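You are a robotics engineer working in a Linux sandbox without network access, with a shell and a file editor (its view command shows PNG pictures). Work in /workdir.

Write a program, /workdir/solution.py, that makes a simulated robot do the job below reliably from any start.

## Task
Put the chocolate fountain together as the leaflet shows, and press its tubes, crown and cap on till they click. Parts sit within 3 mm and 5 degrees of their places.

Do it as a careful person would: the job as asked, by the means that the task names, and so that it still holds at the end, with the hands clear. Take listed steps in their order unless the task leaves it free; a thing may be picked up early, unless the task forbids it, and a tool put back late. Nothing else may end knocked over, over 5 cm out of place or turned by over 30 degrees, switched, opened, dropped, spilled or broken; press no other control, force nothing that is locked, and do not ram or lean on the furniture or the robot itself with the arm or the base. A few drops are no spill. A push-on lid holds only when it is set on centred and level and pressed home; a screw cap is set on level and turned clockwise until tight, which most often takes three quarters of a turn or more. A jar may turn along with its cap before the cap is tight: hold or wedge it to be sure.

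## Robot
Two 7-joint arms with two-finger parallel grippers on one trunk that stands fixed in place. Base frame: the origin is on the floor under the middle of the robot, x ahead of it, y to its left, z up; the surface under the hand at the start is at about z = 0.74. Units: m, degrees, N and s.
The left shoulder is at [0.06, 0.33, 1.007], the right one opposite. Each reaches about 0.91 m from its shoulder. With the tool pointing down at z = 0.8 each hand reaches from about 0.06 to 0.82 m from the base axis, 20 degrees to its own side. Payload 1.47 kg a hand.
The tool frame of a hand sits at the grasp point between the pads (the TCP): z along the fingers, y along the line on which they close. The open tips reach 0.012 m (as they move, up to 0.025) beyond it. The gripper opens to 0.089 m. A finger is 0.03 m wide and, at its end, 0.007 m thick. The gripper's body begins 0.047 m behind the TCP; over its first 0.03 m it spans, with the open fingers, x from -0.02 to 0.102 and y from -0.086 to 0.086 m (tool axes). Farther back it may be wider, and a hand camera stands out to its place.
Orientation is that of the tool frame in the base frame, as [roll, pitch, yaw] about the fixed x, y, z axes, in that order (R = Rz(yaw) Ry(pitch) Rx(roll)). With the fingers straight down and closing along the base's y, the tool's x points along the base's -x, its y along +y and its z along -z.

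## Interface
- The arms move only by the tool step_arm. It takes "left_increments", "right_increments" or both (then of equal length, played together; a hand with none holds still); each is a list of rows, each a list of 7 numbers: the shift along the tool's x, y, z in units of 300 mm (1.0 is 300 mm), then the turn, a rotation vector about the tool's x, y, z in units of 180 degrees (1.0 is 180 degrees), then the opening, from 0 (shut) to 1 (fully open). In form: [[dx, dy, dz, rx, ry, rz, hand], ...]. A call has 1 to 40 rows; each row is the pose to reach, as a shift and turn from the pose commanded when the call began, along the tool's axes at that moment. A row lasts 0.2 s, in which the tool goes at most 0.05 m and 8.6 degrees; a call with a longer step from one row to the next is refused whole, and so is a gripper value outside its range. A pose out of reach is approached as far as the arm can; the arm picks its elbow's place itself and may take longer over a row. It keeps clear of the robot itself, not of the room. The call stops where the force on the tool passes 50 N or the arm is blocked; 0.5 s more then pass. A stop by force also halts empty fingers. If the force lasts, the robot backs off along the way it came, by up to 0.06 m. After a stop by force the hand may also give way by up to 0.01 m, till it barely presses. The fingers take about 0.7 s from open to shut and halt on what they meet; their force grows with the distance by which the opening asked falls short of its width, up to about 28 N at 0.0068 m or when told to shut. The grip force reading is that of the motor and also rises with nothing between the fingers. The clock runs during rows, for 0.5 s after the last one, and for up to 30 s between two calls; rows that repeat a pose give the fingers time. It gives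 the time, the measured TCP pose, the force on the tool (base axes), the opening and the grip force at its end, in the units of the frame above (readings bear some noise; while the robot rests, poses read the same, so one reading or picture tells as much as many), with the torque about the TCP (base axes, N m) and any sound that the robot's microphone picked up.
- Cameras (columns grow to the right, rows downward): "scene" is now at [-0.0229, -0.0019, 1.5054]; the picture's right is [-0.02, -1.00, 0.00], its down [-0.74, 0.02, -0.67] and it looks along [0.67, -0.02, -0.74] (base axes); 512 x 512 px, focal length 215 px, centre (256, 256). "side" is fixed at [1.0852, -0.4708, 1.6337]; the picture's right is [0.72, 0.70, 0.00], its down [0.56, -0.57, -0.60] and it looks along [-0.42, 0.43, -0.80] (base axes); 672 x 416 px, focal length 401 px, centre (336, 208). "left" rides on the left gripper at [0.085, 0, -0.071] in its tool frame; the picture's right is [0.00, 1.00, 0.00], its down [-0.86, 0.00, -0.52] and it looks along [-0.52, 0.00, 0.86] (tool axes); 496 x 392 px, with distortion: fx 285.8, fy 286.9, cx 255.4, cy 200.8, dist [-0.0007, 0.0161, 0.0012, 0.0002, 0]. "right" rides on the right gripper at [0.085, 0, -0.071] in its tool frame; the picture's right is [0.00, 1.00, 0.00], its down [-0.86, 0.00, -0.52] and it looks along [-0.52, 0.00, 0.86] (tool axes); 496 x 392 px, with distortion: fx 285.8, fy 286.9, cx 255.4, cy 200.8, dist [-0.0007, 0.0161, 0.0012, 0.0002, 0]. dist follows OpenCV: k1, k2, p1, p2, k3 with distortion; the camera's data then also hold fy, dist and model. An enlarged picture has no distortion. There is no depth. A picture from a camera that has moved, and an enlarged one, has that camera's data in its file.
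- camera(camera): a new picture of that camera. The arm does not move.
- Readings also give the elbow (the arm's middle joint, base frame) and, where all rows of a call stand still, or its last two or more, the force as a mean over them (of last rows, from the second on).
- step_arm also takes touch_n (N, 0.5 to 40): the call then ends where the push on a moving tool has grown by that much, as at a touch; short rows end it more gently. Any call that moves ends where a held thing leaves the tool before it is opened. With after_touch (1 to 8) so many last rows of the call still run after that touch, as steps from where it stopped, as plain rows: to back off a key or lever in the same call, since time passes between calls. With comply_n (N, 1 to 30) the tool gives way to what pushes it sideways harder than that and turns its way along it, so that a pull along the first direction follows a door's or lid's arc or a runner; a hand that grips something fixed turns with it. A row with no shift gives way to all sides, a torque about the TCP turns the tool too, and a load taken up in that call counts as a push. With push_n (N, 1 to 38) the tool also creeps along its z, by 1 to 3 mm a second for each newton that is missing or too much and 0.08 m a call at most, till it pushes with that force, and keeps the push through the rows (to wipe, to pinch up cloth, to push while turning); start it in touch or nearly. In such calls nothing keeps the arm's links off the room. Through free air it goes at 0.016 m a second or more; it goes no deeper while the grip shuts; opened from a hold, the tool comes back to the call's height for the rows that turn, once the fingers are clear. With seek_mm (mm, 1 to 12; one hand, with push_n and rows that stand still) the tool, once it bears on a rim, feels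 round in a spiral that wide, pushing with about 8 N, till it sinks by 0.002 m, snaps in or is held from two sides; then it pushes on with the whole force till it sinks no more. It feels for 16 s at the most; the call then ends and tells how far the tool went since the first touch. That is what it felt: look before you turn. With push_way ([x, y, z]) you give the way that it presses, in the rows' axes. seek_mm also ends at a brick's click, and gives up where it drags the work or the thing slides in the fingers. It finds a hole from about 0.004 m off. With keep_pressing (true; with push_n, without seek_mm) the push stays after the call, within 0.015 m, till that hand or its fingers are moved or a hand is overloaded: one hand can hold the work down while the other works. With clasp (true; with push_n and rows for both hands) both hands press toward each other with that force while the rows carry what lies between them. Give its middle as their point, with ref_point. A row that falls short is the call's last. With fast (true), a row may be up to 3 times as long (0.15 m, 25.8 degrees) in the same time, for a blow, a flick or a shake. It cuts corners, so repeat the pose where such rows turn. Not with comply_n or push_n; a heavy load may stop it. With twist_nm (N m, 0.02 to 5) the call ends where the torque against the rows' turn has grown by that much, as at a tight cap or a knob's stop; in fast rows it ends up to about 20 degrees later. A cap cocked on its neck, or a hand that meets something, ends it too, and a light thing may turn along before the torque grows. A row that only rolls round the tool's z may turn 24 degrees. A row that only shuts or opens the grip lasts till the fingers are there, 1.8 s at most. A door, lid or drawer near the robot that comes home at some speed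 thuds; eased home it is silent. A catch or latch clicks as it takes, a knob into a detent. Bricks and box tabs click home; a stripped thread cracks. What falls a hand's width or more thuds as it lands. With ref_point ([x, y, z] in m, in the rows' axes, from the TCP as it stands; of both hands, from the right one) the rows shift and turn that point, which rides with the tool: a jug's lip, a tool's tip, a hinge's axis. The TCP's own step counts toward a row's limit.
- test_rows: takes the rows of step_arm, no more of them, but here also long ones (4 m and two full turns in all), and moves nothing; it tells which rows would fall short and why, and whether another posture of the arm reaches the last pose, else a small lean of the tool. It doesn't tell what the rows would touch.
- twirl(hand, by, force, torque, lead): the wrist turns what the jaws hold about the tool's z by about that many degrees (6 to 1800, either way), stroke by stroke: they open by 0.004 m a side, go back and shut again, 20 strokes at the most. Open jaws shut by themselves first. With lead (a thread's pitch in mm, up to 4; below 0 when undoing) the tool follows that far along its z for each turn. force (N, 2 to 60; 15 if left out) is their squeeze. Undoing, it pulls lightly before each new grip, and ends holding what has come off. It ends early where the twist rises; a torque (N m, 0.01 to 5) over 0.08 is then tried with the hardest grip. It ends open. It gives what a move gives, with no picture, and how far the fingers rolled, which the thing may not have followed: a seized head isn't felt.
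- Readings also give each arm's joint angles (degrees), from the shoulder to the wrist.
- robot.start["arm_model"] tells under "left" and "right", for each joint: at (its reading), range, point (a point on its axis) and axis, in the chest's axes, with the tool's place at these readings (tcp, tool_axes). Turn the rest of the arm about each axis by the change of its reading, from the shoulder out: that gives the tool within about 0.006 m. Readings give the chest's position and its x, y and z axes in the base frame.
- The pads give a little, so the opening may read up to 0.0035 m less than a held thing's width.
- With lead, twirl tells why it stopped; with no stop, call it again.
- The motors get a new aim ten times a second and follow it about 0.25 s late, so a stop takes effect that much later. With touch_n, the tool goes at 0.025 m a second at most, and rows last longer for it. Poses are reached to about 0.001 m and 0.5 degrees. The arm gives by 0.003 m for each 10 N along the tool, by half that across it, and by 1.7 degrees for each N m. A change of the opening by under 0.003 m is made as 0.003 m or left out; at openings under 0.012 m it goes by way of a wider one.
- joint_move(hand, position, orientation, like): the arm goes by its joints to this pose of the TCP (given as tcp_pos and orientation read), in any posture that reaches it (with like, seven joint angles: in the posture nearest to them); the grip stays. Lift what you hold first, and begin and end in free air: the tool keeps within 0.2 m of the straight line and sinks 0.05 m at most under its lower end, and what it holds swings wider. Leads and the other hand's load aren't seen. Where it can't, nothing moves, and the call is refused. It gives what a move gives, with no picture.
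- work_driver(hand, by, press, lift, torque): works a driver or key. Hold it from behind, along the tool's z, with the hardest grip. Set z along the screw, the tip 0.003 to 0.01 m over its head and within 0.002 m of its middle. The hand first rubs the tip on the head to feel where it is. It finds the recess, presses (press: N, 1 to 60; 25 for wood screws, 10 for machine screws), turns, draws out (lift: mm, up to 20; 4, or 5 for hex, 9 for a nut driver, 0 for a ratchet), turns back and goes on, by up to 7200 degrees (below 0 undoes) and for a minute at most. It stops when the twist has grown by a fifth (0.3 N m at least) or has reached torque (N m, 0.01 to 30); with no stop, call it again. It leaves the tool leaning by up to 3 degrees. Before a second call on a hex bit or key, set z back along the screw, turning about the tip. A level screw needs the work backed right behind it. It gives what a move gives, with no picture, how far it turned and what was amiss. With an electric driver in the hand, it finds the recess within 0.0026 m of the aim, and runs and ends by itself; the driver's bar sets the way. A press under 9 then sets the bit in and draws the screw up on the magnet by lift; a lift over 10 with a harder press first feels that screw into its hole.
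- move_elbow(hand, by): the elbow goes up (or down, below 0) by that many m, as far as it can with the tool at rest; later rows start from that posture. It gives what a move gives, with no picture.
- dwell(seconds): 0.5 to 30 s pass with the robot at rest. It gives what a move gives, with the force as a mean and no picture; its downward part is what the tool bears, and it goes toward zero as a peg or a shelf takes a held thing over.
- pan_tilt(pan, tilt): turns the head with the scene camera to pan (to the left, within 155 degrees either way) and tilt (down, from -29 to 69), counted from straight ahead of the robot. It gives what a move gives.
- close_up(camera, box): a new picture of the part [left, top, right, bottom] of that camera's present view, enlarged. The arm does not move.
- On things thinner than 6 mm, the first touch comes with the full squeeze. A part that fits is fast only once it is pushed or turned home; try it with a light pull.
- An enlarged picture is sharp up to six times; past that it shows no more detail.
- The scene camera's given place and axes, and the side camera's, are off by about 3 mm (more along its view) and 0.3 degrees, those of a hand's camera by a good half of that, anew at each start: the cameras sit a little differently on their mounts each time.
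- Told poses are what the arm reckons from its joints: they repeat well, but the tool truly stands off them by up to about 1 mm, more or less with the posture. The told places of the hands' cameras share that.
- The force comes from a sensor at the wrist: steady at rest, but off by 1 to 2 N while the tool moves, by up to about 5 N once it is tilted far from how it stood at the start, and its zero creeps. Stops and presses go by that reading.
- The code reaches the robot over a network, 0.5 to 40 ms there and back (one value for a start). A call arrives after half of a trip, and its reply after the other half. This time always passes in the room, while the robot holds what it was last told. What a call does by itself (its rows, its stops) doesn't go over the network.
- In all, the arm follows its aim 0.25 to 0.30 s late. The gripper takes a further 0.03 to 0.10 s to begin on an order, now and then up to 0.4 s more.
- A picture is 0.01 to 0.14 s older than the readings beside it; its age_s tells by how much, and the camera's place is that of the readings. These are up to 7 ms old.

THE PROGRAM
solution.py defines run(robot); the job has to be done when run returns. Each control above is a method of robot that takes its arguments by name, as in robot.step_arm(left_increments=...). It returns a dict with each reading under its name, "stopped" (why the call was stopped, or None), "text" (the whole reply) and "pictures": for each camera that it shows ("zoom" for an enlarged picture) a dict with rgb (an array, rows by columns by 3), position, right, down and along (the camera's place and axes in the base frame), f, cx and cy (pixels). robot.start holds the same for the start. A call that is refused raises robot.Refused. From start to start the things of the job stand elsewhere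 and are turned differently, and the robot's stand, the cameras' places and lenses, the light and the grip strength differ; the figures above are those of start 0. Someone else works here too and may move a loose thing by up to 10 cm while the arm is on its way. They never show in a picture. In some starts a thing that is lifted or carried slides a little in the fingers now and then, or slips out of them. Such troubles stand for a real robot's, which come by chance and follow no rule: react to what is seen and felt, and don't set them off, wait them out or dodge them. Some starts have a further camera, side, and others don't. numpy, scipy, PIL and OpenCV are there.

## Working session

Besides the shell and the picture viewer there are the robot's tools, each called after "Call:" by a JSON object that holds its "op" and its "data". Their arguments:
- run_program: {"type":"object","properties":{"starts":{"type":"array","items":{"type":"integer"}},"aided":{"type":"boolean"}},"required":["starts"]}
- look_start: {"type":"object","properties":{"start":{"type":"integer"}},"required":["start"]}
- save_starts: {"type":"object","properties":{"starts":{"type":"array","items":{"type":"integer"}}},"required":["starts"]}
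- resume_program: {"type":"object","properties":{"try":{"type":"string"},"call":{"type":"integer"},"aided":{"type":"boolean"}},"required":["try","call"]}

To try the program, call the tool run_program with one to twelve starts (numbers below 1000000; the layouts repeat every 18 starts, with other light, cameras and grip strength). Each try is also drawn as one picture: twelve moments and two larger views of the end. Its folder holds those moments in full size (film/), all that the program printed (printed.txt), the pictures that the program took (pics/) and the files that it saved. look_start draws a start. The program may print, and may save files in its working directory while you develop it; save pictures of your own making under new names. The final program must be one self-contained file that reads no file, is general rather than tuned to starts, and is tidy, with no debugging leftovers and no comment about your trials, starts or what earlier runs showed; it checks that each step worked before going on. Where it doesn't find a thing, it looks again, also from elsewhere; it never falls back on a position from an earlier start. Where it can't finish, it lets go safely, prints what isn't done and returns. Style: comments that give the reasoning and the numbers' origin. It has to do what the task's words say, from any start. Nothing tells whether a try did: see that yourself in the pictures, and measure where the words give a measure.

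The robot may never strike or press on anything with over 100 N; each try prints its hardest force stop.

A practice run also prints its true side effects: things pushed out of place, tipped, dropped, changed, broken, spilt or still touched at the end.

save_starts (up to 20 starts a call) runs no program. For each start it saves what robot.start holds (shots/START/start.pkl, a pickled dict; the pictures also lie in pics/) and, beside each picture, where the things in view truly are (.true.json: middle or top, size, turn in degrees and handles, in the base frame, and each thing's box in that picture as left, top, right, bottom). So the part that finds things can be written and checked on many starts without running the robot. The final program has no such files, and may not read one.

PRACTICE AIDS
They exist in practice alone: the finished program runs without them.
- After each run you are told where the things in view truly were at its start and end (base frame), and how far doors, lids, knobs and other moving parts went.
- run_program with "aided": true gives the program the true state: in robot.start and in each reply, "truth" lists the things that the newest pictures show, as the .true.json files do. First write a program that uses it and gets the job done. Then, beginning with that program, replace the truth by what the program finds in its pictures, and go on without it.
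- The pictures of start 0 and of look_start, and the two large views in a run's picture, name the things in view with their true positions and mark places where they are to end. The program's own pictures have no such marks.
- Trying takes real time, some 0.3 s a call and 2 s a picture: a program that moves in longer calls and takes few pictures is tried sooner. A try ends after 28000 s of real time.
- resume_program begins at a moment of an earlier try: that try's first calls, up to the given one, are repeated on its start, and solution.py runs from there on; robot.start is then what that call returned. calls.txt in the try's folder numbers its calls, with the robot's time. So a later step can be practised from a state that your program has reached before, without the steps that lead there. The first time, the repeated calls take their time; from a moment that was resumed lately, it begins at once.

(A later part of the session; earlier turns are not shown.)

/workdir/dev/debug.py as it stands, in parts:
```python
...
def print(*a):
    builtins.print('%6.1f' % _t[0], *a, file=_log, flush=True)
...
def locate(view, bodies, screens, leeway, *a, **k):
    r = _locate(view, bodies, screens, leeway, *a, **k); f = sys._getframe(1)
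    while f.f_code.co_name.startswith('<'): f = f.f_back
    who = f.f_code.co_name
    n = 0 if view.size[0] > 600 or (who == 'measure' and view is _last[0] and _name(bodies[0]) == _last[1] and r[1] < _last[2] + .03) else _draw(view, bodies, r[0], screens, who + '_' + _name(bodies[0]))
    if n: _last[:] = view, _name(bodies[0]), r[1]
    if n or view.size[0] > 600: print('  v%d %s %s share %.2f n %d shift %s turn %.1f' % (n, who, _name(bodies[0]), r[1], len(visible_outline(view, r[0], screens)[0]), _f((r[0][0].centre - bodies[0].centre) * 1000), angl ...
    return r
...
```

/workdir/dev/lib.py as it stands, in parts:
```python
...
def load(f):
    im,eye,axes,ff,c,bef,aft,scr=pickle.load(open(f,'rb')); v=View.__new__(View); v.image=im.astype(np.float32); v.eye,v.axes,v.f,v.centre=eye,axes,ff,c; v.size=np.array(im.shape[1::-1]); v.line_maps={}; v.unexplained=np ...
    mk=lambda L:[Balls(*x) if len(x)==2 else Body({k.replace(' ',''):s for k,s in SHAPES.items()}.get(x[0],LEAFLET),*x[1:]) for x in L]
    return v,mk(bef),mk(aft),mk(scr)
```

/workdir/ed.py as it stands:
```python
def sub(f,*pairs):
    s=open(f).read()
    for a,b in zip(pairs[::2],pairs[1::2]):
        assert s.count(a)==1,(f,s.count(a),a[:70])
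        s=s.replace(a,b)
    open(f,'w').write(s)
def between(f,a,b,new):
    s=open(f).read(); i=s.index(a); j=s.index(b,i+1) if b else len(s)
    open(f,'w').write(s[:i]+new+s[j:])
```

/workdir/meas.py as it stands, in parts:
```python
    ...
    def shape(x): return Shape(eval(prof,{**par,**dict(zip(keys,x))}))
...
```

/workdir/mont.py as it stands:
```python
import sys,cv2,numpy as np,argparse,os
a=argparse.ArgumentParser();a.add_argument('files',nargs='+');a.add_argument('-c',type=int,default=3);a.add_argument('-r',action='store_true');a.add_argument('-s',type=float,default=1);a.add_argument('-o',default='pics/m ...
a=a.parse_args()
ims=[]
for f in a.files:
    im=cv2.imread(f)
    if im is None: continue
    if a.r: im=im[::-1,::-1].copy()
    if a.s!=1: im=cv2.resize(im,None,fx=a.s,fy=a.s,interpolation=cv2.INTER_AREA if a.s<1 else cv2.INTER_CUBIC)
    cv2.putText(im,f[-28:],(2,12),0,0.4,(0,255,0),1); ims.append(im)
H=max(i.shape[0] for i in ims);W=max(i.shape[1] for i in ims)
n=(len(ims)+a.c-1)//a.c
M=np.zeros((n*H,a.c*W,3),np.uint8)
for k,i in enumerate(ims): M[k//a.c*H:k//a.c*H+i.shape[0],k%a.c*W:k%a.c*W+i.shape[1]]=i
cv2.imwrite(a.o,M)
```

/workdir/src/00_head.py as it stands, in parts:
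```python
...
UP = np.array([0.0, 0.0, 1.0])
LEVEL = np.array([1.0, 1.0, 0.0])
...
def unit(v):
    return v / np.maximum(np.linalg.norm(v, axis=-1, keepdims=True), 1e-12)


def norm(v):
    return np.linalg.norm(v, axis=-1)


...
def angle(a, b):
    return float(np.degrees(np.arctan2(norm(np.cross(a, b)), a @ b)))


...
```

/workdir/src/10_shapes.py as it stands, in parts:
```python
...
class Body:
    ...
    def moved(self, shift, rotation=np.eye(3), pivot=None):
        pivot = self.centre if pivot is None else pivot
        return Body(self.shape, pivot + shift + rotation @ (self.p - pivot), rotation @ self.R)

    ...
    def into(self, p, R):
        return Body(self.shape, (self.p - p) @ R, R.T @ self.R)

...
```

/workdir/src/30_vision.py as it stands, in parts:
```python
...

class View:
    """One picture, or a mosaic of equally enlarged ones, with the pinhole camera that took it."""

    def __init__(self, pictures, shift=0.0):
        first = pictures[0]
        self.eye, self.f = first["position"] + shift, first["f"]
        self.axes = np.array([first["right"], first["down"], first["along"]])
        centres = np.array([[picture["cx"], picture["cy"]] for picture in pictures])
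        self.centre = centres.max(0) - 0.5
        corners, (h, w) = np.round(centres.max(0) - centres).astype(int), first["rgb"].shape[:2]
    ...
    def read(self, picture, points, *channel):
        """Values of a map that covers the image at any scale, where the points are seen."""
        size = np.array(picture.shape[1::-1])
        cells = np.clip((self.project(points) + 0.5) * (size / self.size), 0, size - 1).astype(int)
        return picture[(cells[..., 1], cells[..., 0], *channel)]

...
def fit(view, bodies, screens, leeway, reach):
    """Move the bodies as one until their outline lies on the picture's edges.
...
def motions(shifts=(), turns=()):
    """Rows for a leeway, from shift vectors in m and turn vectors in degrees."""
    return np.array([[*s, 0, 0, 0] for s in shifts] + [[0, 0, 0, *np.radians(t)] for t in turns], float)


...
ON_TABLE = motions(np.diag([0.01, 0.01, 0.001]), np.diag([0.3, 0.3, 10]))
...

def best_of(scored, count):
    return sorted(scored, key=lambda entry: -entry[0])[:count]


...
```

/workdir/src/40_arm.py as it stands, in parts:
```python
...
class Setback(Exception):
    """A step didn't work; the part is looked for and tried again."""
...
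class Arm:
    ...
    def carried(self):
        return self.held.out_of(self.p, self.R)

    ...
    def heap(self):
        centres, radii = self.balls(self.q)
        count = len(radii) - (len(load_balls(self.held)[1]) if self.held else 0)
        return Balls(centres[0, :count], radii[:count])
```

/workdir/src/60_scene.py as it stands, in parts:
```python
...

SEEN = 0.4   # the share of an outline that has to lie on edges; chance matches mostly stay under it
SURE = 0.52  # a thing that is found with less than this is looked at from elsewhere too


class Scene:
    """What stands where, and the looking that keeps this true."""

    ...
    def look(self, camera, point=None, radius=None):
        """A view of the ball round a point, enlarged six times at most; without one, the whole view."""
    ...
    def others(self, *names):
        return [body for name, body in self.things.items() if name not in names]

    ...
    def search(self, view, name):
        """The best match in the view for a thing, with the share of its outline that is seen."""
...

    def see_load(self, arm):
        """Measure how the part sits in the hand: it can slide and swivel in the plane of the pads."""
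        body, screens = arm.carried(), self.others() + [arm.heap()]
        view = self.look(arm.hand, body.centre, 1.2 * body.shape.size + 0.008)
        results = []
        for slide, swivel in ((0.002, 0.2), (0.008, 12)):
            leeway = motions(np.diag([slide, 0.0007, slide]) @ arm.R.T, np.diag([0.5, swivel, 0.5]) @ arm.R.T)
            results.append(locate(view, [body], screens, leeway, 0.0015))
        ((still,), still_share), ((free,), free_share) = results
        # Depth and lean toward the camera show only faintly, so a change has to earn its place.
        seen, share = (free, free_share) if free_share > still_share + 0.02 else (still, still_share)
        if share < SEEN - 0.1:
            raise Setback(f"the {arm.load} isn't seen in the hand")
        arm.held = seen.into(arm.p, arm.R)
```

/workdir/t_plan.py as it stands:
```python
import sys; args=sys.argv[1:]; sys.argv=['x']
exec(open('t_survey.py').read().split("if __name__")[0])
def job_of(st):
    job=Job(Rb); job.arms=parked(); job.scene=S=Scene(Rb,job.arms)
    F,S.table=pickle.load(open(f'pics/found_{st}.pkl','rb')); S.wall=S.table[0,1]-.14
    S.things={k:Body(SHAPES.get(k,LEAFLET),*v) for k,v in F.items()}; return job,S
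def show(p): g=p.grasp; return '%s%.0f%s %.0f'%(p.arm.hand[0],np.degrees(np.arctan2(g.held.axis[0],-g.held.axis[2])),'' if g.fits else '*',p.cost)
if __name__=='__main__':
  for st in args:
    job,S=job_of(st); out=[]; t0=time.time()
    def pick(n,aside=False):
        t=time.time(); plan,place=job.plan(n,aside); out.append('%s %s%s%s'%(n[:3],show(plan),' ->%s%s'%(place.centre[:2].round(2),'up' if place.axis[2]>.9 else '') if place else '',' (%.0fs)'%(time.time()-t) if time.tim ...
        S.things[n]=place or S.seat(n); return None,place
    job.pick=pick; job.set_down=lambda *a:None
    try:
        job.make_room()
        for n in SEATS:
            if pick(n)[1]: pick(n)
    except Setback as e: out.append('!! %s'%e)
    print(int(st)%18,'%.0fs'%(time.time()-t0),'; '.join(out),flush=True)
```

```bash
cd /workdir && cat dev/lib.py t_state.py; cat > fshift.py <<'E'
import sys,re,glob,pickle,numpy as np
for d in sorted(glob.glob('runs/%s*'%sys.argv[1])):
    L=open(d+'/log.txt').read().split('\n'); part=None; rows=[]; hand='?'
    for l in L:
        m=re.search(r'== (put|press_down) (.*)',l)
        if m: part=(m.group(2)[:3]+m.group(2).split()[-1][:2])+('P' if m.group(1)!='put' else '')
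        m=re.search(r'#\d+ \w+ (\w) ',l)
        if m: hand=m.group(1)
        m=re.search(r'v(\d+) fountain_error base share (\S+) n (\d+)',l)
        if m and int(m.group(1)) and part:
            v=pickle.load(open(d+'/v%03d.pkl'%int(m.group(1)),'rb'))
            if v[1][2]<1.4: rows.append((part,hand,int(m.group(1)),float(m.group(2)),int(m.group(3)),v[6][0][1],v[1]))
    med=np.median([r[5] for r in rows],0); print(d[5:],np.round(med*1000,1))
    o=[]
    for part,hand,n,sh,c,p,eye in rows:
        w=(med-eye)*[1,1,0]; dist=np.linalg.norm(w); w/=dist; e=(p-med)*1000
        o.append('%s %s v%d n%d d%.1f s%.1f z%.1f'%(part,hand,n,c,e@w,e@np.cross([0,0,1],w),(p[2]-.74)*1000))
    print('   ',' | '.join(o))
E
python3 fshift.py 025
```

```text
import glob,pickle,sys,time,json
for _f in sorted(glob.glob('/workdir/src/*.py')): exec(compile(open(_f).read(),_f,'exec'))
np.set_printoptions(precision=3,suppress=True,linewidth=170)
TN={'base':'fountain base','basin':'fountain basin','long tube':'long tower tube','medium tube':'medium tower tube','short tube':'short tower tube','cap':'auger cap'}
def draw(view,bodies,screens=(),scale=1,im=None,col=(0,255,0)):
    if im is None: im=cv2.resize(np.clip(view.image[...,::-1],0,255).astype(np.uint8),None,fx=scale,fy=scale,interpolation=cv2.INTER_CUBIC)
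    if bodies:
        P,_=visible_outline(view,bodies,screens)
        for p in view.project(P): cv2.circle(im,tuple(np.round(((p+.5)*scale-.5)*16).astype(int)),12,col,-1,cv2.LINE_AA,4)
    return im
def load(f):
    im,eye,axes,ff,c,bef,aft,scr=pickle.load(open(f,'rb')); v=View.__new__(View); v.image=im.astype(np.float32); v.eye,v.axes,v.f,v.centre=eye,axes,ff,c; v.size=np.array(im.shape[1::-1]); v.line_maps={}; v.unexplained=np.ones(im.shape[:2],np.uint8)
    mk=lambda L:[Balls(*x) if len(x)==2 else Body({k.replace(' ',''):s for k,s in SHAPES.items()}.get(x[0],LEAFLET),*x[1:]) for x in L]
    return v,mk(bef),mk(aft),mk(scr)
import sys; ARGS=sys.argv[1:]; sys.argv=['x']
exec(open('t_plan.py').read().split("if __name__=='__main__':\n  for")[0])
def states(run):
    f=open('runs/%s_start%s/states.pkl'%tuple(run.split('_')),'rb'); out=[]
    while True:
        try: out.append(pickle.load(f))
        except EOFError: return out
def job_at(s):
    job=Job(Rb); S=job.scene; S.table=s[3]; S.wall=S.table[0,1]-.14; S.fitted=s[4]
    S.things={k:Body(SHAPES.get(k,LEAFLET),*v) for k,v in s[2].items()}
    for a,(q,w,l,h) in zip(job.arms,s[6]):
        a.q,a.width,a.load=q,w,l; a.held=h and Body(SHAPES[l],*h); o,x=a.kinematics.frames(q); a.p,a.R=o[0,-1],x[0,-1]
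    return job,S
025_start204 [566.1  79.5 740.7]
    basba l v17 n16 d0.1 s-0.1 z-0.4 | augau l v28 n160 d0.2 s-0.6 z0.2 | lontu r v39 n32 d0.6 s-0.8 z-2.1 | larti r v50 n11 d0.6 s0.2 z-0.0 | medtu l v62 n231 d0.7 s-0.1 z0.5 | medti r v73 n175 d-0.8 s-0.3 z1.1 | shotu l v84 n89 d0.7 s-1.1 z1.3 | smati r v95 n236 d-1.3 s-0.3 z1.8 | crocr r v106 n283 d0.1 s-0.6 z1.0 | crocrP l v108 n546 d2.2 s-0.2 z0.8 | crocrP l v109 n400 d1.7 s-0.3 z1.2 | capca r v125 n158 d-0.1 s0.5 z2.0 | capcaP l v127 n599 d0.9 s0.1 z0.1 | capcaP l v128 n465 d0.1 s0.1 z0.6
025_start206 [514.7  70.4 740.8]
    basba l v18 n13 d1.4 s0.6 z-0.5 | augau l v29 n164 d0.4 s-0.5 z0.5 | lontu l v42 n104 d0.5 s-0.3 z0.8 | larti l v55 n0 d0.5 s-0.4 z-0.0 | medtu r v67 n82 d0.1 s-0.1 z0.9 | medti r v78 n160 d-0.2 s-0.1 z0.7 | shotu r v91 n88 d2.0 s-1.2 z1.6 | smati r v102 n223 d-0.3 s-1.1 z0.9 | crocr r v113 n277 d0.1 s-0.9 z0.8 | crocrP l v115 n549 d0.7 s-0.3 z1.0 | crocrP l v116 n411 d0.6 s-0.1 z1.5 | capca l v126 n156 d1.0 s-0.5 z1.1 | capcaP l v128 n634 d0.8 s0.0 z0.6 | capcaP l v129 n483 d0.9 s-0.1 z-0.1
025_start208 [409.7  61.6 740.1]
    basba l v15 n17 d1.3 s-1.2 z-0.3 | augau r v26 n164 d1.6 s0.0 z-0.1 | lontu r v38 n20 d-0.6 s0.2 z-0.2 | larti r v49 n20 d-0.0 s1.1 z0.1 | medtu l v61 n157 d1.4 s0.8 z1.1 | medti r v72 n184 d0.3 s0.2 z0.2 | shotu l v83 n0 d0.1 s-0.3 z-0.0 | smati l v94 n131 d0.6 s-0.6 z0.3 | crocr r v105 n283 d0.3 s-0.1 z0.1 | crocrP l v107 n548 d-0.0 s-0.1 z0.9 | crocrP l v108 n401 d-0.1 s0.5 z1.8 | capca r v118 n142 d1.3 s0.2 z1.4 | capcaP l v120 n636 d0.8 s-0.2 z-0.0 | capcaP l v121 n488 d0.6 s-0.1 z-0.0
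025_start210 [639.8 -99.  738.7]
    basba r v29 n17 d3.9 s0.9 z0.5 | augau r v40 n165 d0.4 s0.7 z-1.5 | lontu r v51 n114 d0.8 s0.6 z-1.5 | larti r v62 n15 d0.4 s-0.1 z-0.7 | medtu l v73 n248 d-0.2 s-0.9 z0.1 | medti r v84 n166 d0.6 s0.0 z-1.9 | shotu l v95 n86 d2.4 s-0.5 z1.2 | smati r v107 n220 d0.1 s0.1 z-1.4 | crocr r v118 n278 d-0.1 s0.1 z-1.5 | crocrP r v120 n519 d-1.2 s-1.1 z-1.2 | crocrP r v121 n416 d-0.6 s-0.8 z-1.5 | capca r v131 n152 d0.3 s0.1 z0.2 | capcaP r v133 n591 d1.2 s-0.3 z-0.9 | capcaP r v134 n460 d-0.4 s-1.6 z-2.4
025_start211 [700.1  64.3 740.7]
    basba l v15 n16 d0.5 s0.0 z-0.3 | augau r v26 n169 d0.4 s-1.1 z0.6 | lontu l v38 n124 d0.5 s-0.5 z0.2 | larti l v49 n20 d-0.5 s-0.8 z0.7 | medtu l v65 n256 d0.1 s-0.3 z0.6 | medti l v76 n175 d-0.6 s-0.4 z0.8 | shotu l v90 n138 d1.2 s0.4 z0.5 | smati l v102 n233 d-0.2 s0.0 z0.7 | crocr l v113 n283 d0.3 s-0.0 z0.5 | crocrP l v115 n512 d0.4 s0.3 z1.6 | crocrP l v116 n447 d0.1 s-0.1 z2.0 | capca l v126 n161 d-0.2 s0.0 z1.1 | capcaP l v128 n587 d0.4 s0.1 z0.8 | capcaP l v129 n488 d-0.1 s-0.0 z1.2
025_start212 [ 510.6 -115.3  740.9]
    basba r v15 n10 d0.9 s0.6 z0.0 | augau r v26 n157 d0.2 s0.4 z0.7 | lontu r v38 n24 d-0.2 s-0.7 z-0.8 | larti r v49 n17 d0.1 s0.1 z0.6 | medtu l v61 n244 d0.4 s-0.5 z0.6 | medti r v72 n170 d-1.8 s-0.3 z1.5 | shotu l v83 n86 d0.5 s0.2 z1.2 | smati r v95 n227 d-0.0 s-0.1 z1.2 | crocr r v106 n279 d0.2 s-0.0 z1.0 | crocrP r v108 n548 d0.3 s0.1 z1.5 | crocrP r v109 n394 d-0.1 s0.5 z1.4 | capca l v120 n158 d0.0 s-0.1 z0.9 | capcaP r v122 n635 d0.4 s0.5 z0.9 | capcaP r v123 n478 d0.6 s0.4 z0.5
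025_start213 [463.   15.2 740.7]
    basba l v15 n14 d2.2 s-0.2 z-0.6 | augau r v26 n164 d2.0 s0.5 z0.2 | lontu l v37 n16 d0.2 s2.5 z0.6 | larti r v48 n18 d1.0 s-0.1 z0.6 | medtu l v62 n242 d2.0 s-0.0 z0.9 | medti r v73 n173 d0.4 s-0.6 z1.2 | shotu l v84 n86 d-0.0 s1.5 z1.7 | smati r v96 n132 d0.8 s-0.7 z0.5 | crocr r v107 n277 d1.1 s-0.5 z0.9 | crocrP l v109 n549 d1.7 s-0.0 z0.8 | crocrP l v110 n402 d1.7 s-0.1 z1.2 | capca r v127 n161 d1.1 s0.3 z1.2 | capcaP l v129 n633 d1.7 s0.2 z-0.1 | capcaP l v130 n475 d1.1 s0.0 z0.6
025_start214 [377.3  63.9 740.7]
    basba l v15 n12 d1.3 s-0.2 z-0.5 | augau r v26 n149 d0.8 s-1.4 z0.7 | augau r v42 n152 d1.5 s-0.9 z0.8 | lontu r v54 n109 d-0.6 s-0.5 z0.5 | larti r v65 n14 d0.8 s0.1 z0.8 | medtu l v76 n98 d-0.1 s0.9 z0.4 | medti r v87 n176 d1.2 s-1.4 z0.6 | shotu l v101 n101 d2.0 s-0.4 z1.1 | smati r v112 n117 d1.2 s-0.8 z-0.0 | crocr r v123 n277 d0.4 s-0.1 z0.7 | crocrP l v125 n538 d-0.6 s-0.4 z1.5 | crocrP l v126 n401 d-0.0 s-0.3 z1.2 | capca l v137 n132 d-0.0 s-0.1 z0.3 | capcaP l v139 n631 d0.0 s0.1 z0.9 | capcaP l v140 n475 d0.2 s-0.0 z-0.3
025_start215 [477.4 -28.  740.7]
    basba l v15 n18 d1.2 s0.6 z0.5 | augau r v26 n159 d1.1 s0.3 z1.0 | lontu r v54 n105 d0.4 s-0.7 z0.6 | larti r v65 n14 d0.5 s-0.6 z-0.0 | medtu l v76 n144 d0.5 s0.9 z1.4 | medti r v87 n173 d1.6 s-0.6 z0.3 | shotu r v99 n112 d4.8 s-0.2 z1.6 | smati r v117 n223 d0.6 s-0.2 z0.5 | crocr r v128 n276 d0.9 s-0.3 z0.8 | crocrP l v130 n549 d1.2 s0.5 z0.9 | crocrP l v131 n404 d1.1 s0.3 z0.7 | capca l v141 n160 d0.2 s0.4 z1.6 | capcaP l v143 n629 d1.2 s0.4 z0.7 | capcaP l v144 n479 d1.2 s0.4 z0.1
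```

```bash
cd /workdir && python3 mont.py -c 3 -s 0.5 runs/025_start215/v099*.jpg runs/025_start206/v091*.jpg runs/025_start210/v095*.jpg runs/025_start213/v037*.jpg runs/025_start213/v048*.jpg runs/025_start213/v046*.jpg
```

```text
(no output)
```

View /workdir/pics/m.png

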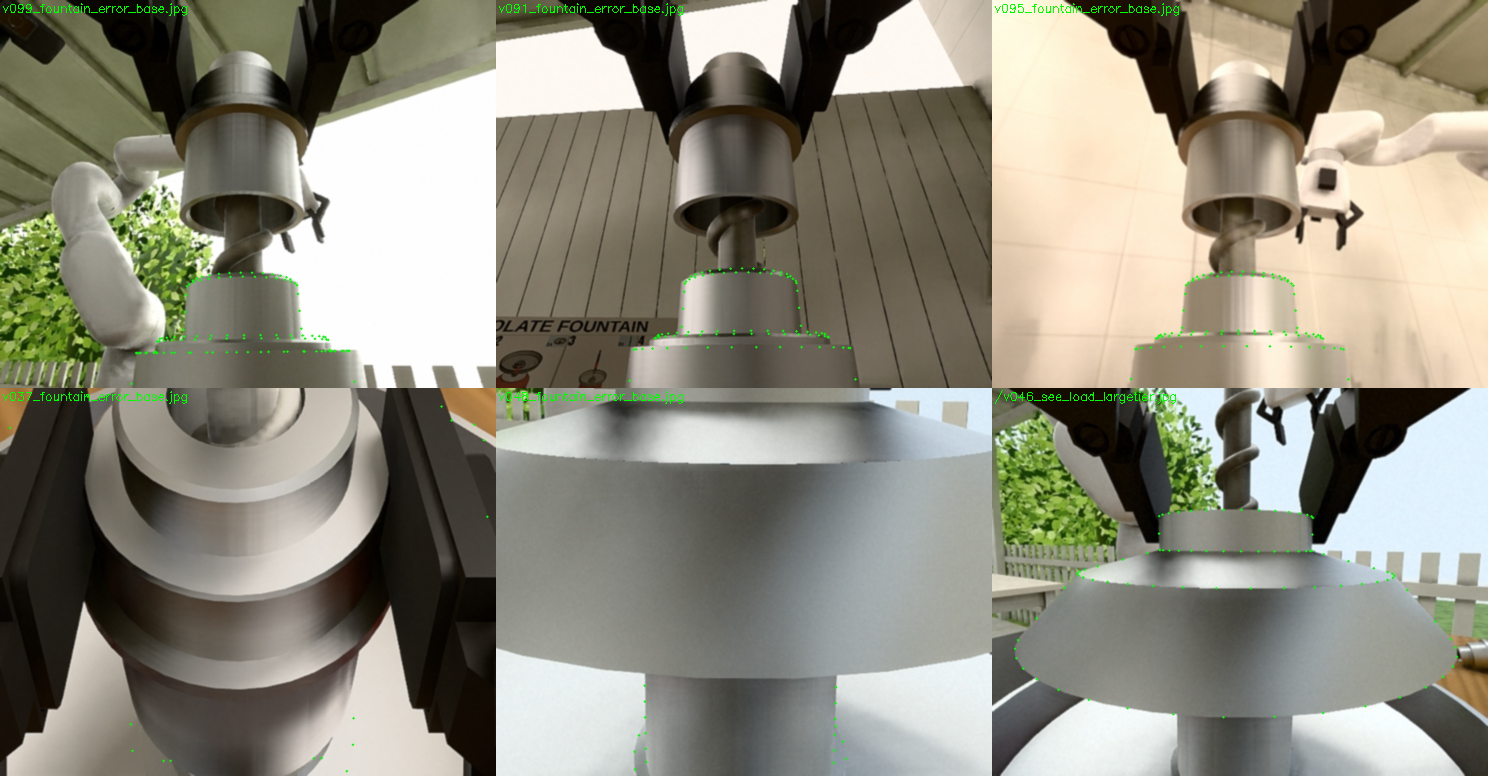

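```bash
cd /workdir && cat > t_fo.py <<'E'
import sys,re
dens=float(sys.argv[1]); 
src=open('dev/lib.py').read().replace("open(_f).read()","open(_f).read().replace('counts = (norm(self.step) / spacing','counts = (%f*norm(self.step) / spacing')"%dens)
exec(src)
res=collections.defaultdict(list)
for d in sorted(glob.glob('runs/025*')+glob.glob('runs/019*')):
    L=open(d+'/log.txt').read().split('\n'); part=None; rows=[]
    for l in L:
        m=re.search(r'== (put|press_down) (.*)',l)
        if m: part=m.group(2)+('P' if m.group(1)!='put' else '')
        m=re.search(r'v(\d+) fountain_error base share (\S+) n (\d+)',l)
        if m and int(m.group(1)) and part and int(m.group(3))>45:
            v,b,a,s=load(d+'/v%03d.pkl'%int(m.group(1)))
            if v.eye[2]<1.4: rows.append((part,v,b,a,s))
    if len(rows)<6: continue
    med=np.median([r[3][0].p for r in rows],0)
    for part,v,b,a,s in rows:
        if part[-1]=='P': continue
        w=unit((med-v.eye)*LEVEL); o=[]
        for lee in (.006,.0005):
            seen,share=locate(v,b,s,motions(np.diag([.006,.006,.001])))
            if lee<.006: seen,share=fit(v,b,s,motions(np.diag([lee,lee,.001])),.003)
            e=(seen[0].p-med)*1000; o+=[e@w,e@np.cross(UP,w),share]
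        res[part].append(o)
for k,r in res.items():
    r=np.array(r); print('%-12s'%k,len(r),'mean',r.mean(0).round(2),'sd',r.std(0).round(2),'max',np.abs(r).max(0).round(1))
E
(python3 t_fo.py 1 > /tmp/a1 & python3 t_fo.py 3 > /tmp/a3; wait); cat /tmp/a1 /tmp/a3
```

```text
auger        18 mean [ 0.77 -0.2   0.72  0.71 -0.2   0.71] sd [0.65 0.67 0.04 0.67 0.67 0.04] max [1.9 1.4 0.8 2.  1.4 0.8]
long tube    11 mean [ 0.46 -0.2   0.72  0.47 -0.2   0.72] sd [0.46 0.4  0.04 0.47 0.4  0.05] max [1.1 0.9 0.8 1.  0.9 0.8]
medium tier  17 mean [ 0.16 -0.24  0.6   0.09 -0.14  0.57] sd [0.74 0.57 0.1  0.45 0.52 0.12] max [1.9 1.4 0.9 1.5 1.3 0.9]
short tube   15 mean [ 1.47 -0.14  0.76 -0.03 -0.1   0.74] sd [1.3  0.81 0.06 0.73 0.55 0.06] max [5.  1.8 0.8 2.  1.  0.9]
small tier   17 mean [ 0.21 -0.4   0.58  0.34 -0.32  0.54] sd [0.57 0.47 0.05 0.87 0.49 0.12] max [1.2 1.  0.7 2.6 1.  0.7]
crown        17 mean [ 0.47 -0.27  0.52  0.42 -0.3   0.51] sd [0.41 0.33 0.05 0.64 0.31 0.06] max [1.3 0.9 0.7 2.1 0.9 0.6]
cap          14 mean [0.36 0.11 0.79 0.11 0.27 0.79] sd [0.59 0.41 0.06 0.41 0.45 0.06] max [1.3 1.1 0.9 1.2 1.1 0.9]
medium tube  16 mean [0.61 0.16 0.64 0.51 0.15 0.62] sd [0.69 0.66 0.05 0.68 0.64 0.07] max [2.1 1.2 0.7 2.  1.2 0.7]
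auger        18 mean [ 0.78 -0.2   0.7   0.72 -0.2   0.7 ] sd [0.66 0.68 0.04 0.68 0.67 0.05] max [2.  1.4 0.8 2.  1.4 0.8]
long tube    11 mean [ 0.46 -0.2   0.7   0.48 -0.2   0.7 ] sd [0.47 0.4  0.04 0.48 0.4  0.05] max [1.1 0.8 0.8 1.1 0.8 0.8]
medium tier  17 mean [ 0.3  -0.21  0.62  0.12 -0.17  0.59] sd [0.58 0.57 0.09 0.55 0.55 0.12] max [1.9 1.4 0.9 1.8 1.3 0.9]
short tube   15 mean [ 0.81 -0.09  0.77 -0.06 -0.07  0.77] sd [1.26 0.78 0.05 0.73 0.58 0.05] max [4.6 1.8 0.8 1.9 1.  0.9]
small tier   17 mean [ 0.24 -0.4   0.59  0.37 -0.34  0.55] sd [0.56 0.47 0.05 0.75 0.48 0.11] max [1.2 1.  0.7 2.6 1.  0.7]
crown        17 mean [ 0.49 -0.27  0.53  0.38 -0.3   0.52] sd [0.47 0.32 0.06 0.6  0.32 0.06] max [1.3 0.9 0.7 1.7 0.9 0.6]
cap          14 mean [0.35 0.14 0.82 0.12 0.24 0.81] sd [0.73 0.43 0.06 0.4  0.4  0.06] max [1.8 1.1 0.9 1.2 0.9 0.9]
medium tube  16 mean [0.36 0.13 0.62 0.5  0.16 0.63] sd [1.13 0.69 0.08 0.68 0.65 0.07] max [3.1 1.2 0.7 2.  1.2 0.7]
```

```bash
cd /workdir && cat > /tmp/t.py <<'E'
exec(open('dev/lib.py').read())
for n in (28,31,33,37,40):
    v,b,a,s=load('runs/025_start215/v%03d.pkl'%n); print(n,b[0].centre*1000,b[0].axis,'->',a[0].centre*1000,a[0].axis)
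v,b,a,s=load('runs/025_start215/v033.pkl'); t=load('runs/025_start215/v040.pkl')[2]
r=fit(v,t,s,ON_TABLE,.003); print(r[0][0].centre*1000,r[1])
E
python3 /tmp/t.py; ls runs/025_start215/film; python3 - <<'E'
import cv2
a=cv2.imread('/workdir/runs/025_start215/v032_survey.jpg'); b=cv2.imread('/workdir/runs/025_start215/v036_survey.jpg'); c=cv2.imread('/workdir/runs/025_start215/v035_survey.jpg'); print(a.shape,b.shape)
import numpy as np
cv2.imwrite('/workdir/pics/m.png',cv2.resize(np.hstack([c,b]),None,fx=.7,fy=.7))
E
```

```text
28 [636.767 -22.92  768.411] [-0.984  0.158  0.082] -> [636.504 -23.07  769.027] [-0.984  0.16   0.079]
31 [636.504 -23.07  768.411] [-0.984  0.16   0.082] -> [637.811 -22.948 768.704] [-0.981  0.176  0.082]
33 [637.811 -22.948 768.411] [-0.981  0.176  0.082] -> [634.042 -39.331 768.07 ] [-0.995 -0.056  0.083]
37 [631.823 -45.304 768.411] [-0.992  0.092  0.082] -> [631.775 -44.641 767.458] [-0.993  0.088  0.083]
40 [631.775 -44.641 768.411] [-0.993  0.088  0.082] -> [631.726 -44.686 767.993] [-0.992  0.089  0.085]
[633.53  -45.11  768.629] 0.6204379562043796
00_0s.png
01_41s.png
02_66s.png
03_91s.png
04_117s.png
05_144s.png
06_183s.png
07_262s.png
08_325s.png
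09_402s.png
10_498s.png
11_606s.png
(1024, 2048, 3) (776, 986, 3)
```

View /workdir/pics/m.png

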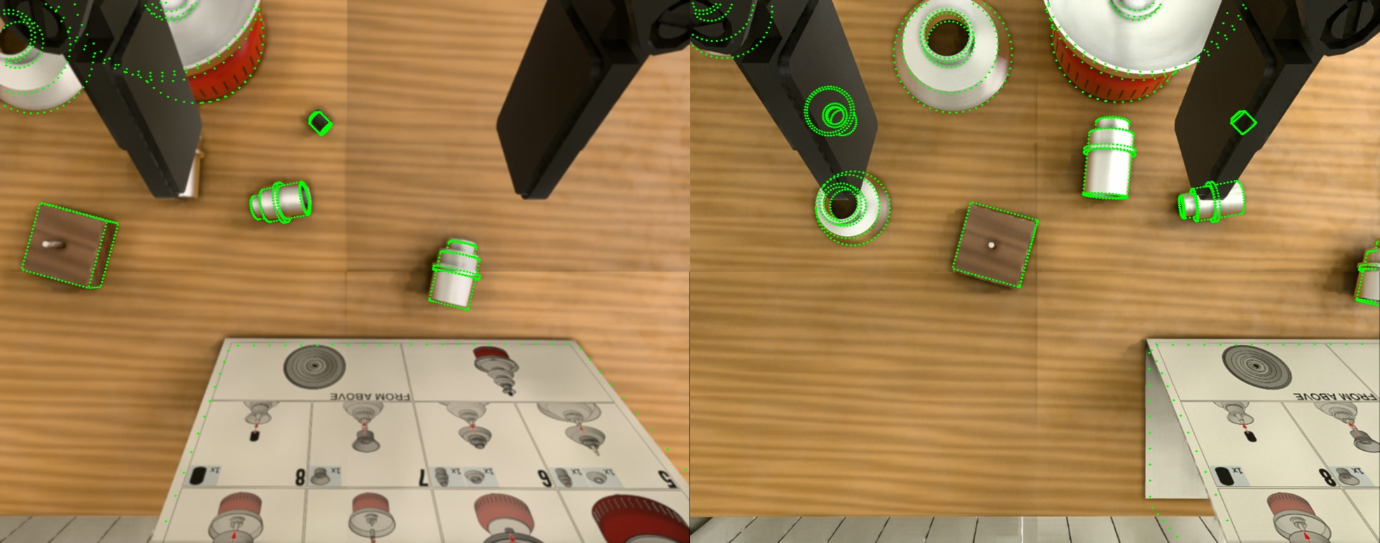

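```bash
cd /workdir && cat > t_sl.py <<'E'
import sys
exec(open('dev/lib.py').read())
rows=collections.defaultdict(list)
for d in sorted(glob.glob('runs/%s*'%sys.argv[1])):
    fs=sorted(glob.glob(d+'/v*see_load*.jpg'))[::2]
    for f in fs:
        name=f.split('_')[-1][:-4]
        if name!='auger' and hash(f)%4: continue
        v,b,a,s=load(f.split('_see')[0]+'.pkl'); body=b[0]
        y=v.axes[0]; z=-.52*v.axes[1]+.86*v.axes[2]; x=np.cross(y,z); R=np.array([unit(x),y,unit(z)]).T
        out=[]
        for slide,swivel,step in ((.002,.2,.0015),(.008,12,.0015),(.6*body.shape.size,24,.003)):
            t=time.time()
            leeway = motions(np.diag([slide, 0.0007, slide]) @ R.T, np.diag([0.5, swivel, 0.5]) @ R.T)
            (seen,),share=locate(v,[body],s,leeway,step); out.append((share,seen,time.time()-t))
        m=max(out[0][0],out[1][0]); far=norm(out[2][1].centre-max(out[:2],key=lambda o:o[0])[1].centre)>.003
        rows[name].append((m,out[2][0],out[2][2],far))
        if far and out[2][0]>m-.02: print(f[5:],'%.2f %.2f %.2f'%tuple(o[0] for o in out),((out[2][1].centre-body.centre)*1000).round(1),'%.0f'%angle(out[2][1].axis,body.axis))
for k,r in rows.items(): r=np.array(r); print(k,len(r),r.mean(0).round(2),r.min(0).round(2))
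E
python3 t_sl.py 025
```

```text
025_start214/v019_see_load_auger.jpg 0.39 0.39 0.67 [ -1.1   0.7 -45.1] 0
025_start214/v021_see_load_auger.jpg 0.32 0.33 0.40 [-8.7  8.6  8.5] 30
basin 5 [0.76 0.76 1.05 0.  ] [0.71 0.71 1.02 0.  ]
auger 34 [0.61 0.6  1.04 0.15] [0.33 0.37 0.87 0.  ]
largetier 7 [0.73 0.73 0.48 0.  ] [0.66 0.66 0.41 0.  ]
mediumtube 7 [0.72 0.72 0.17 0.  ] [0.6  0.6  0.14 0.  ]
mediumtier 8 [0.75 0.75 0.32 0.  ] [0.7  0.7  0.27 0.  ]
cap 6 [0.72 0.72 0.07 0.  ] [0.56 0.55 0.06 0.  ]
longtube 3 [0.78 0.78 0.24 0.  ] [0.72 0.72 0.22 0.  ]
shorttube 4 [0.85 0.86 0.15 0.  ] [0.8  0.8  0.13 0.  ]
smalltier 7 [0.78 0.78 0.19 0.  ] [0.62 0.62 0.13 0.  ]
crown 5 [0.78 0.77 0.12 0.  ] [0.72 0.71 0.11 0.  ]
```

```bash
cd /workdir && cat > /tmp/e.py <<'E'
from ed import *
f='src/60_scene.py'
s=open(f).read(); i=s.index('    def see_load(self, arm):')
s=s[:i]+'''    def see_load(self, arm):
        """Measure how the part sits in the hand: it can slide and swivel in the plane of the pads."""
        body, screens = arm.carried(), self.others() + [arm.heap()]
        view = self.look(arm.hand, body.centre, 1.2 * body.shape.size + 0.008)
        share, seen = match_load(view, body, arm.R, screens)
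        if share < SEEN - 0.1:
            raise Setback(f"the {arm.load} isn't seen in the hand")
        arm.held = seen.into(arm.p, arm.R)
'''
open(f,'w').write(s)
sub(f,'''SEEN = 0.4   # the share of an outline that has to lie on edges; chance matches mostly stay under it
SURE = 0.52  # a thing that is found with less than this is looked at from elsewhere too


''','')
sub('src/30_vision.py','''class View:
''','''SEEN = 0.4   # the share of an outline that has to lie on edges; chance matches mostly stay under it
SURE = 0.52  # with less than this, the search goes on, and a thing is looked at from elsewhere too


class View:
''','''def best_of(scored, count):''','''def match_load(view, body, R, screens):
    """The best fit (share of the outline seen, body) of a part that was at body in a hand with the axes R."""
    def match(handicap, drop, slide, swivel, step=0.0015):
        leeway = motions(np.diag([slide, 0.0007, slide]) @ R.T, np.diag([0.5, swivel, 0.5]) @ R.T)
        (seen,), share = locate(view, [body.moved(-drop * UP)], screens, leeway, step)
        return share - handicap, seen

    # Depth and lean toward the camera show only faintly, so a change has to earn its place.
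    found = [match(0, 0, 0.002, 0.2), match(0.02, 0, 0.008, 12)]
    # A long part that slips may be caught again much farther up, and look almost as it did.
    found += [match(0.05, drop, 0.005, 0.5) for drop in np.arange(0.02, body.shape.height / 2, 0.014)]
    if best_of(found, 1)[0][0] < SURE:
        found.append(match(0.1, 0, 0.6 * body.shape.size, 30, 0.003))
    return best_of(found, 1)[0]


def best_of(scored, count):''')
E
python3 /tmp/e.py 2>&1 || (cp /tmp/e.py e_.py; python3 e_.py; rm e_.py)
cat > t_sl.py <<'E'
import sys
exec(open('dev/lib.py').read())
rows=collections.defaultdict(list)
for d in sorted(glob.glob('runs/%s*'%sys.argv[1])):
    fs=sorted(glob.glob(d+'/v*see_load*.jpg'))[::2]
    for k,f in enumerate(fs):
        name=f.split('_')[-1][:-4]
        if name!='auger' and k%3: continue
        v,b,a,s=load(f.split('_see')[0]+'.pkl'); body=b[0]
        y=v.axes[0]; z=-.52*v.axes[1]+.86*v.axes[2]; x=np.cross(y,z); R=np.array([unit(x),y,unit(z)]).T
        t=time.time(); share,seen=match_load(v,body,R,s); rows[name].append((share,time.time()-t))
        if norm(seen.centre-body.centre)>.004 or share<SURE: print(f[5:],'%.2f'%share,((seen.centre-body.centre)*1000).round(1),'%.0f'%angle(seen.axis,body.axis))
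for k,r in rows.items(): r=np.array(r); print(k,len(r),r.mean(0).round(2),r.min(0).round(2))
E
(python3 t_sl.py 025 > /tmp/a1 & python3 t_sl.py 019 > /tmp/a3; wait); cat /tmp/a1 /tmp/a3
```

```text
025_start210/v044_see_load_longtube.jpg 0.74 [-0.4  0.8 -4.4] 0
025_start214/v019_see_load_auger.jpg 0.63 [ -1.    0.6 -45.1] 0
025_start214/v021_see_load_auger.jpg 0.57 [  0.1   1.2 -43. ] 1
025_start214/v024_see_load_auger.jpg 0.43 [ -0.9   2.5 -19.1] 8
025_start214/v027_see_load_auger.jpg 0.52 [  1.3  -2.6 -20.8] 1
025_start214/v029_see_load_auger.jpg 0.53 [  1.4  -1.5 -11.5] 1
basin 10 [0.79 0.28] [0.71 0.21]
auger 34 [0.62 0.57] [0.43 0.37]
longtube 11 [0.77 0.27] [0.69 0.21]
largetier 11 [0.74 0.22] [0.67 0.17]
mediumtube 9 [0.74 0.26] [0.59 0.2 ]
mediumtier 9 [0.75 0.23] [0.65 0.14]
shorttube 10 [0.85 0.21] [0.81 0.17]
smalltier 10 [0.8  0.19] [0.66 0.14]
crown 9 [0.76 0.14] [0.63 0.12]
cap 9 [0.77 0.1 ] [0.69 0.1 ]
019_start200/v083_see_load_shorttube.jpg 0.50 [-0.4 -0.5  0.7] 2
019_start207/v129_see_load_cap.jpg 0.50 [ 0.2  0.2 -2. ] 0
019_start209/v009_see_load_cap.jpg 0.46 [-0.4  0.1 -0.4] 0
cap 8 [0.64 0.12] [0.46 0.09]
basin 9 [0.81 0.29] [0.76 0.23]
auger 24 [0.64 0.49] [0.56 0.39]
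longtube 9 [0.69 0.27] [0.52 0.22]
largetier 8 [0.75 0.21] [0.7  0.17]
mediumtube 8 [0.8  0.26] [0.74 0.22]
mediumtier 8 [0.76 0.19] [0.69 0.15]
shorttube 10 [0.78 0.23] [0.5  0.18]
smalltier 8 [0.74 0.16] [0.57 0.12]
crown 9 [0.77 0.13] [0.71 0.11]
```

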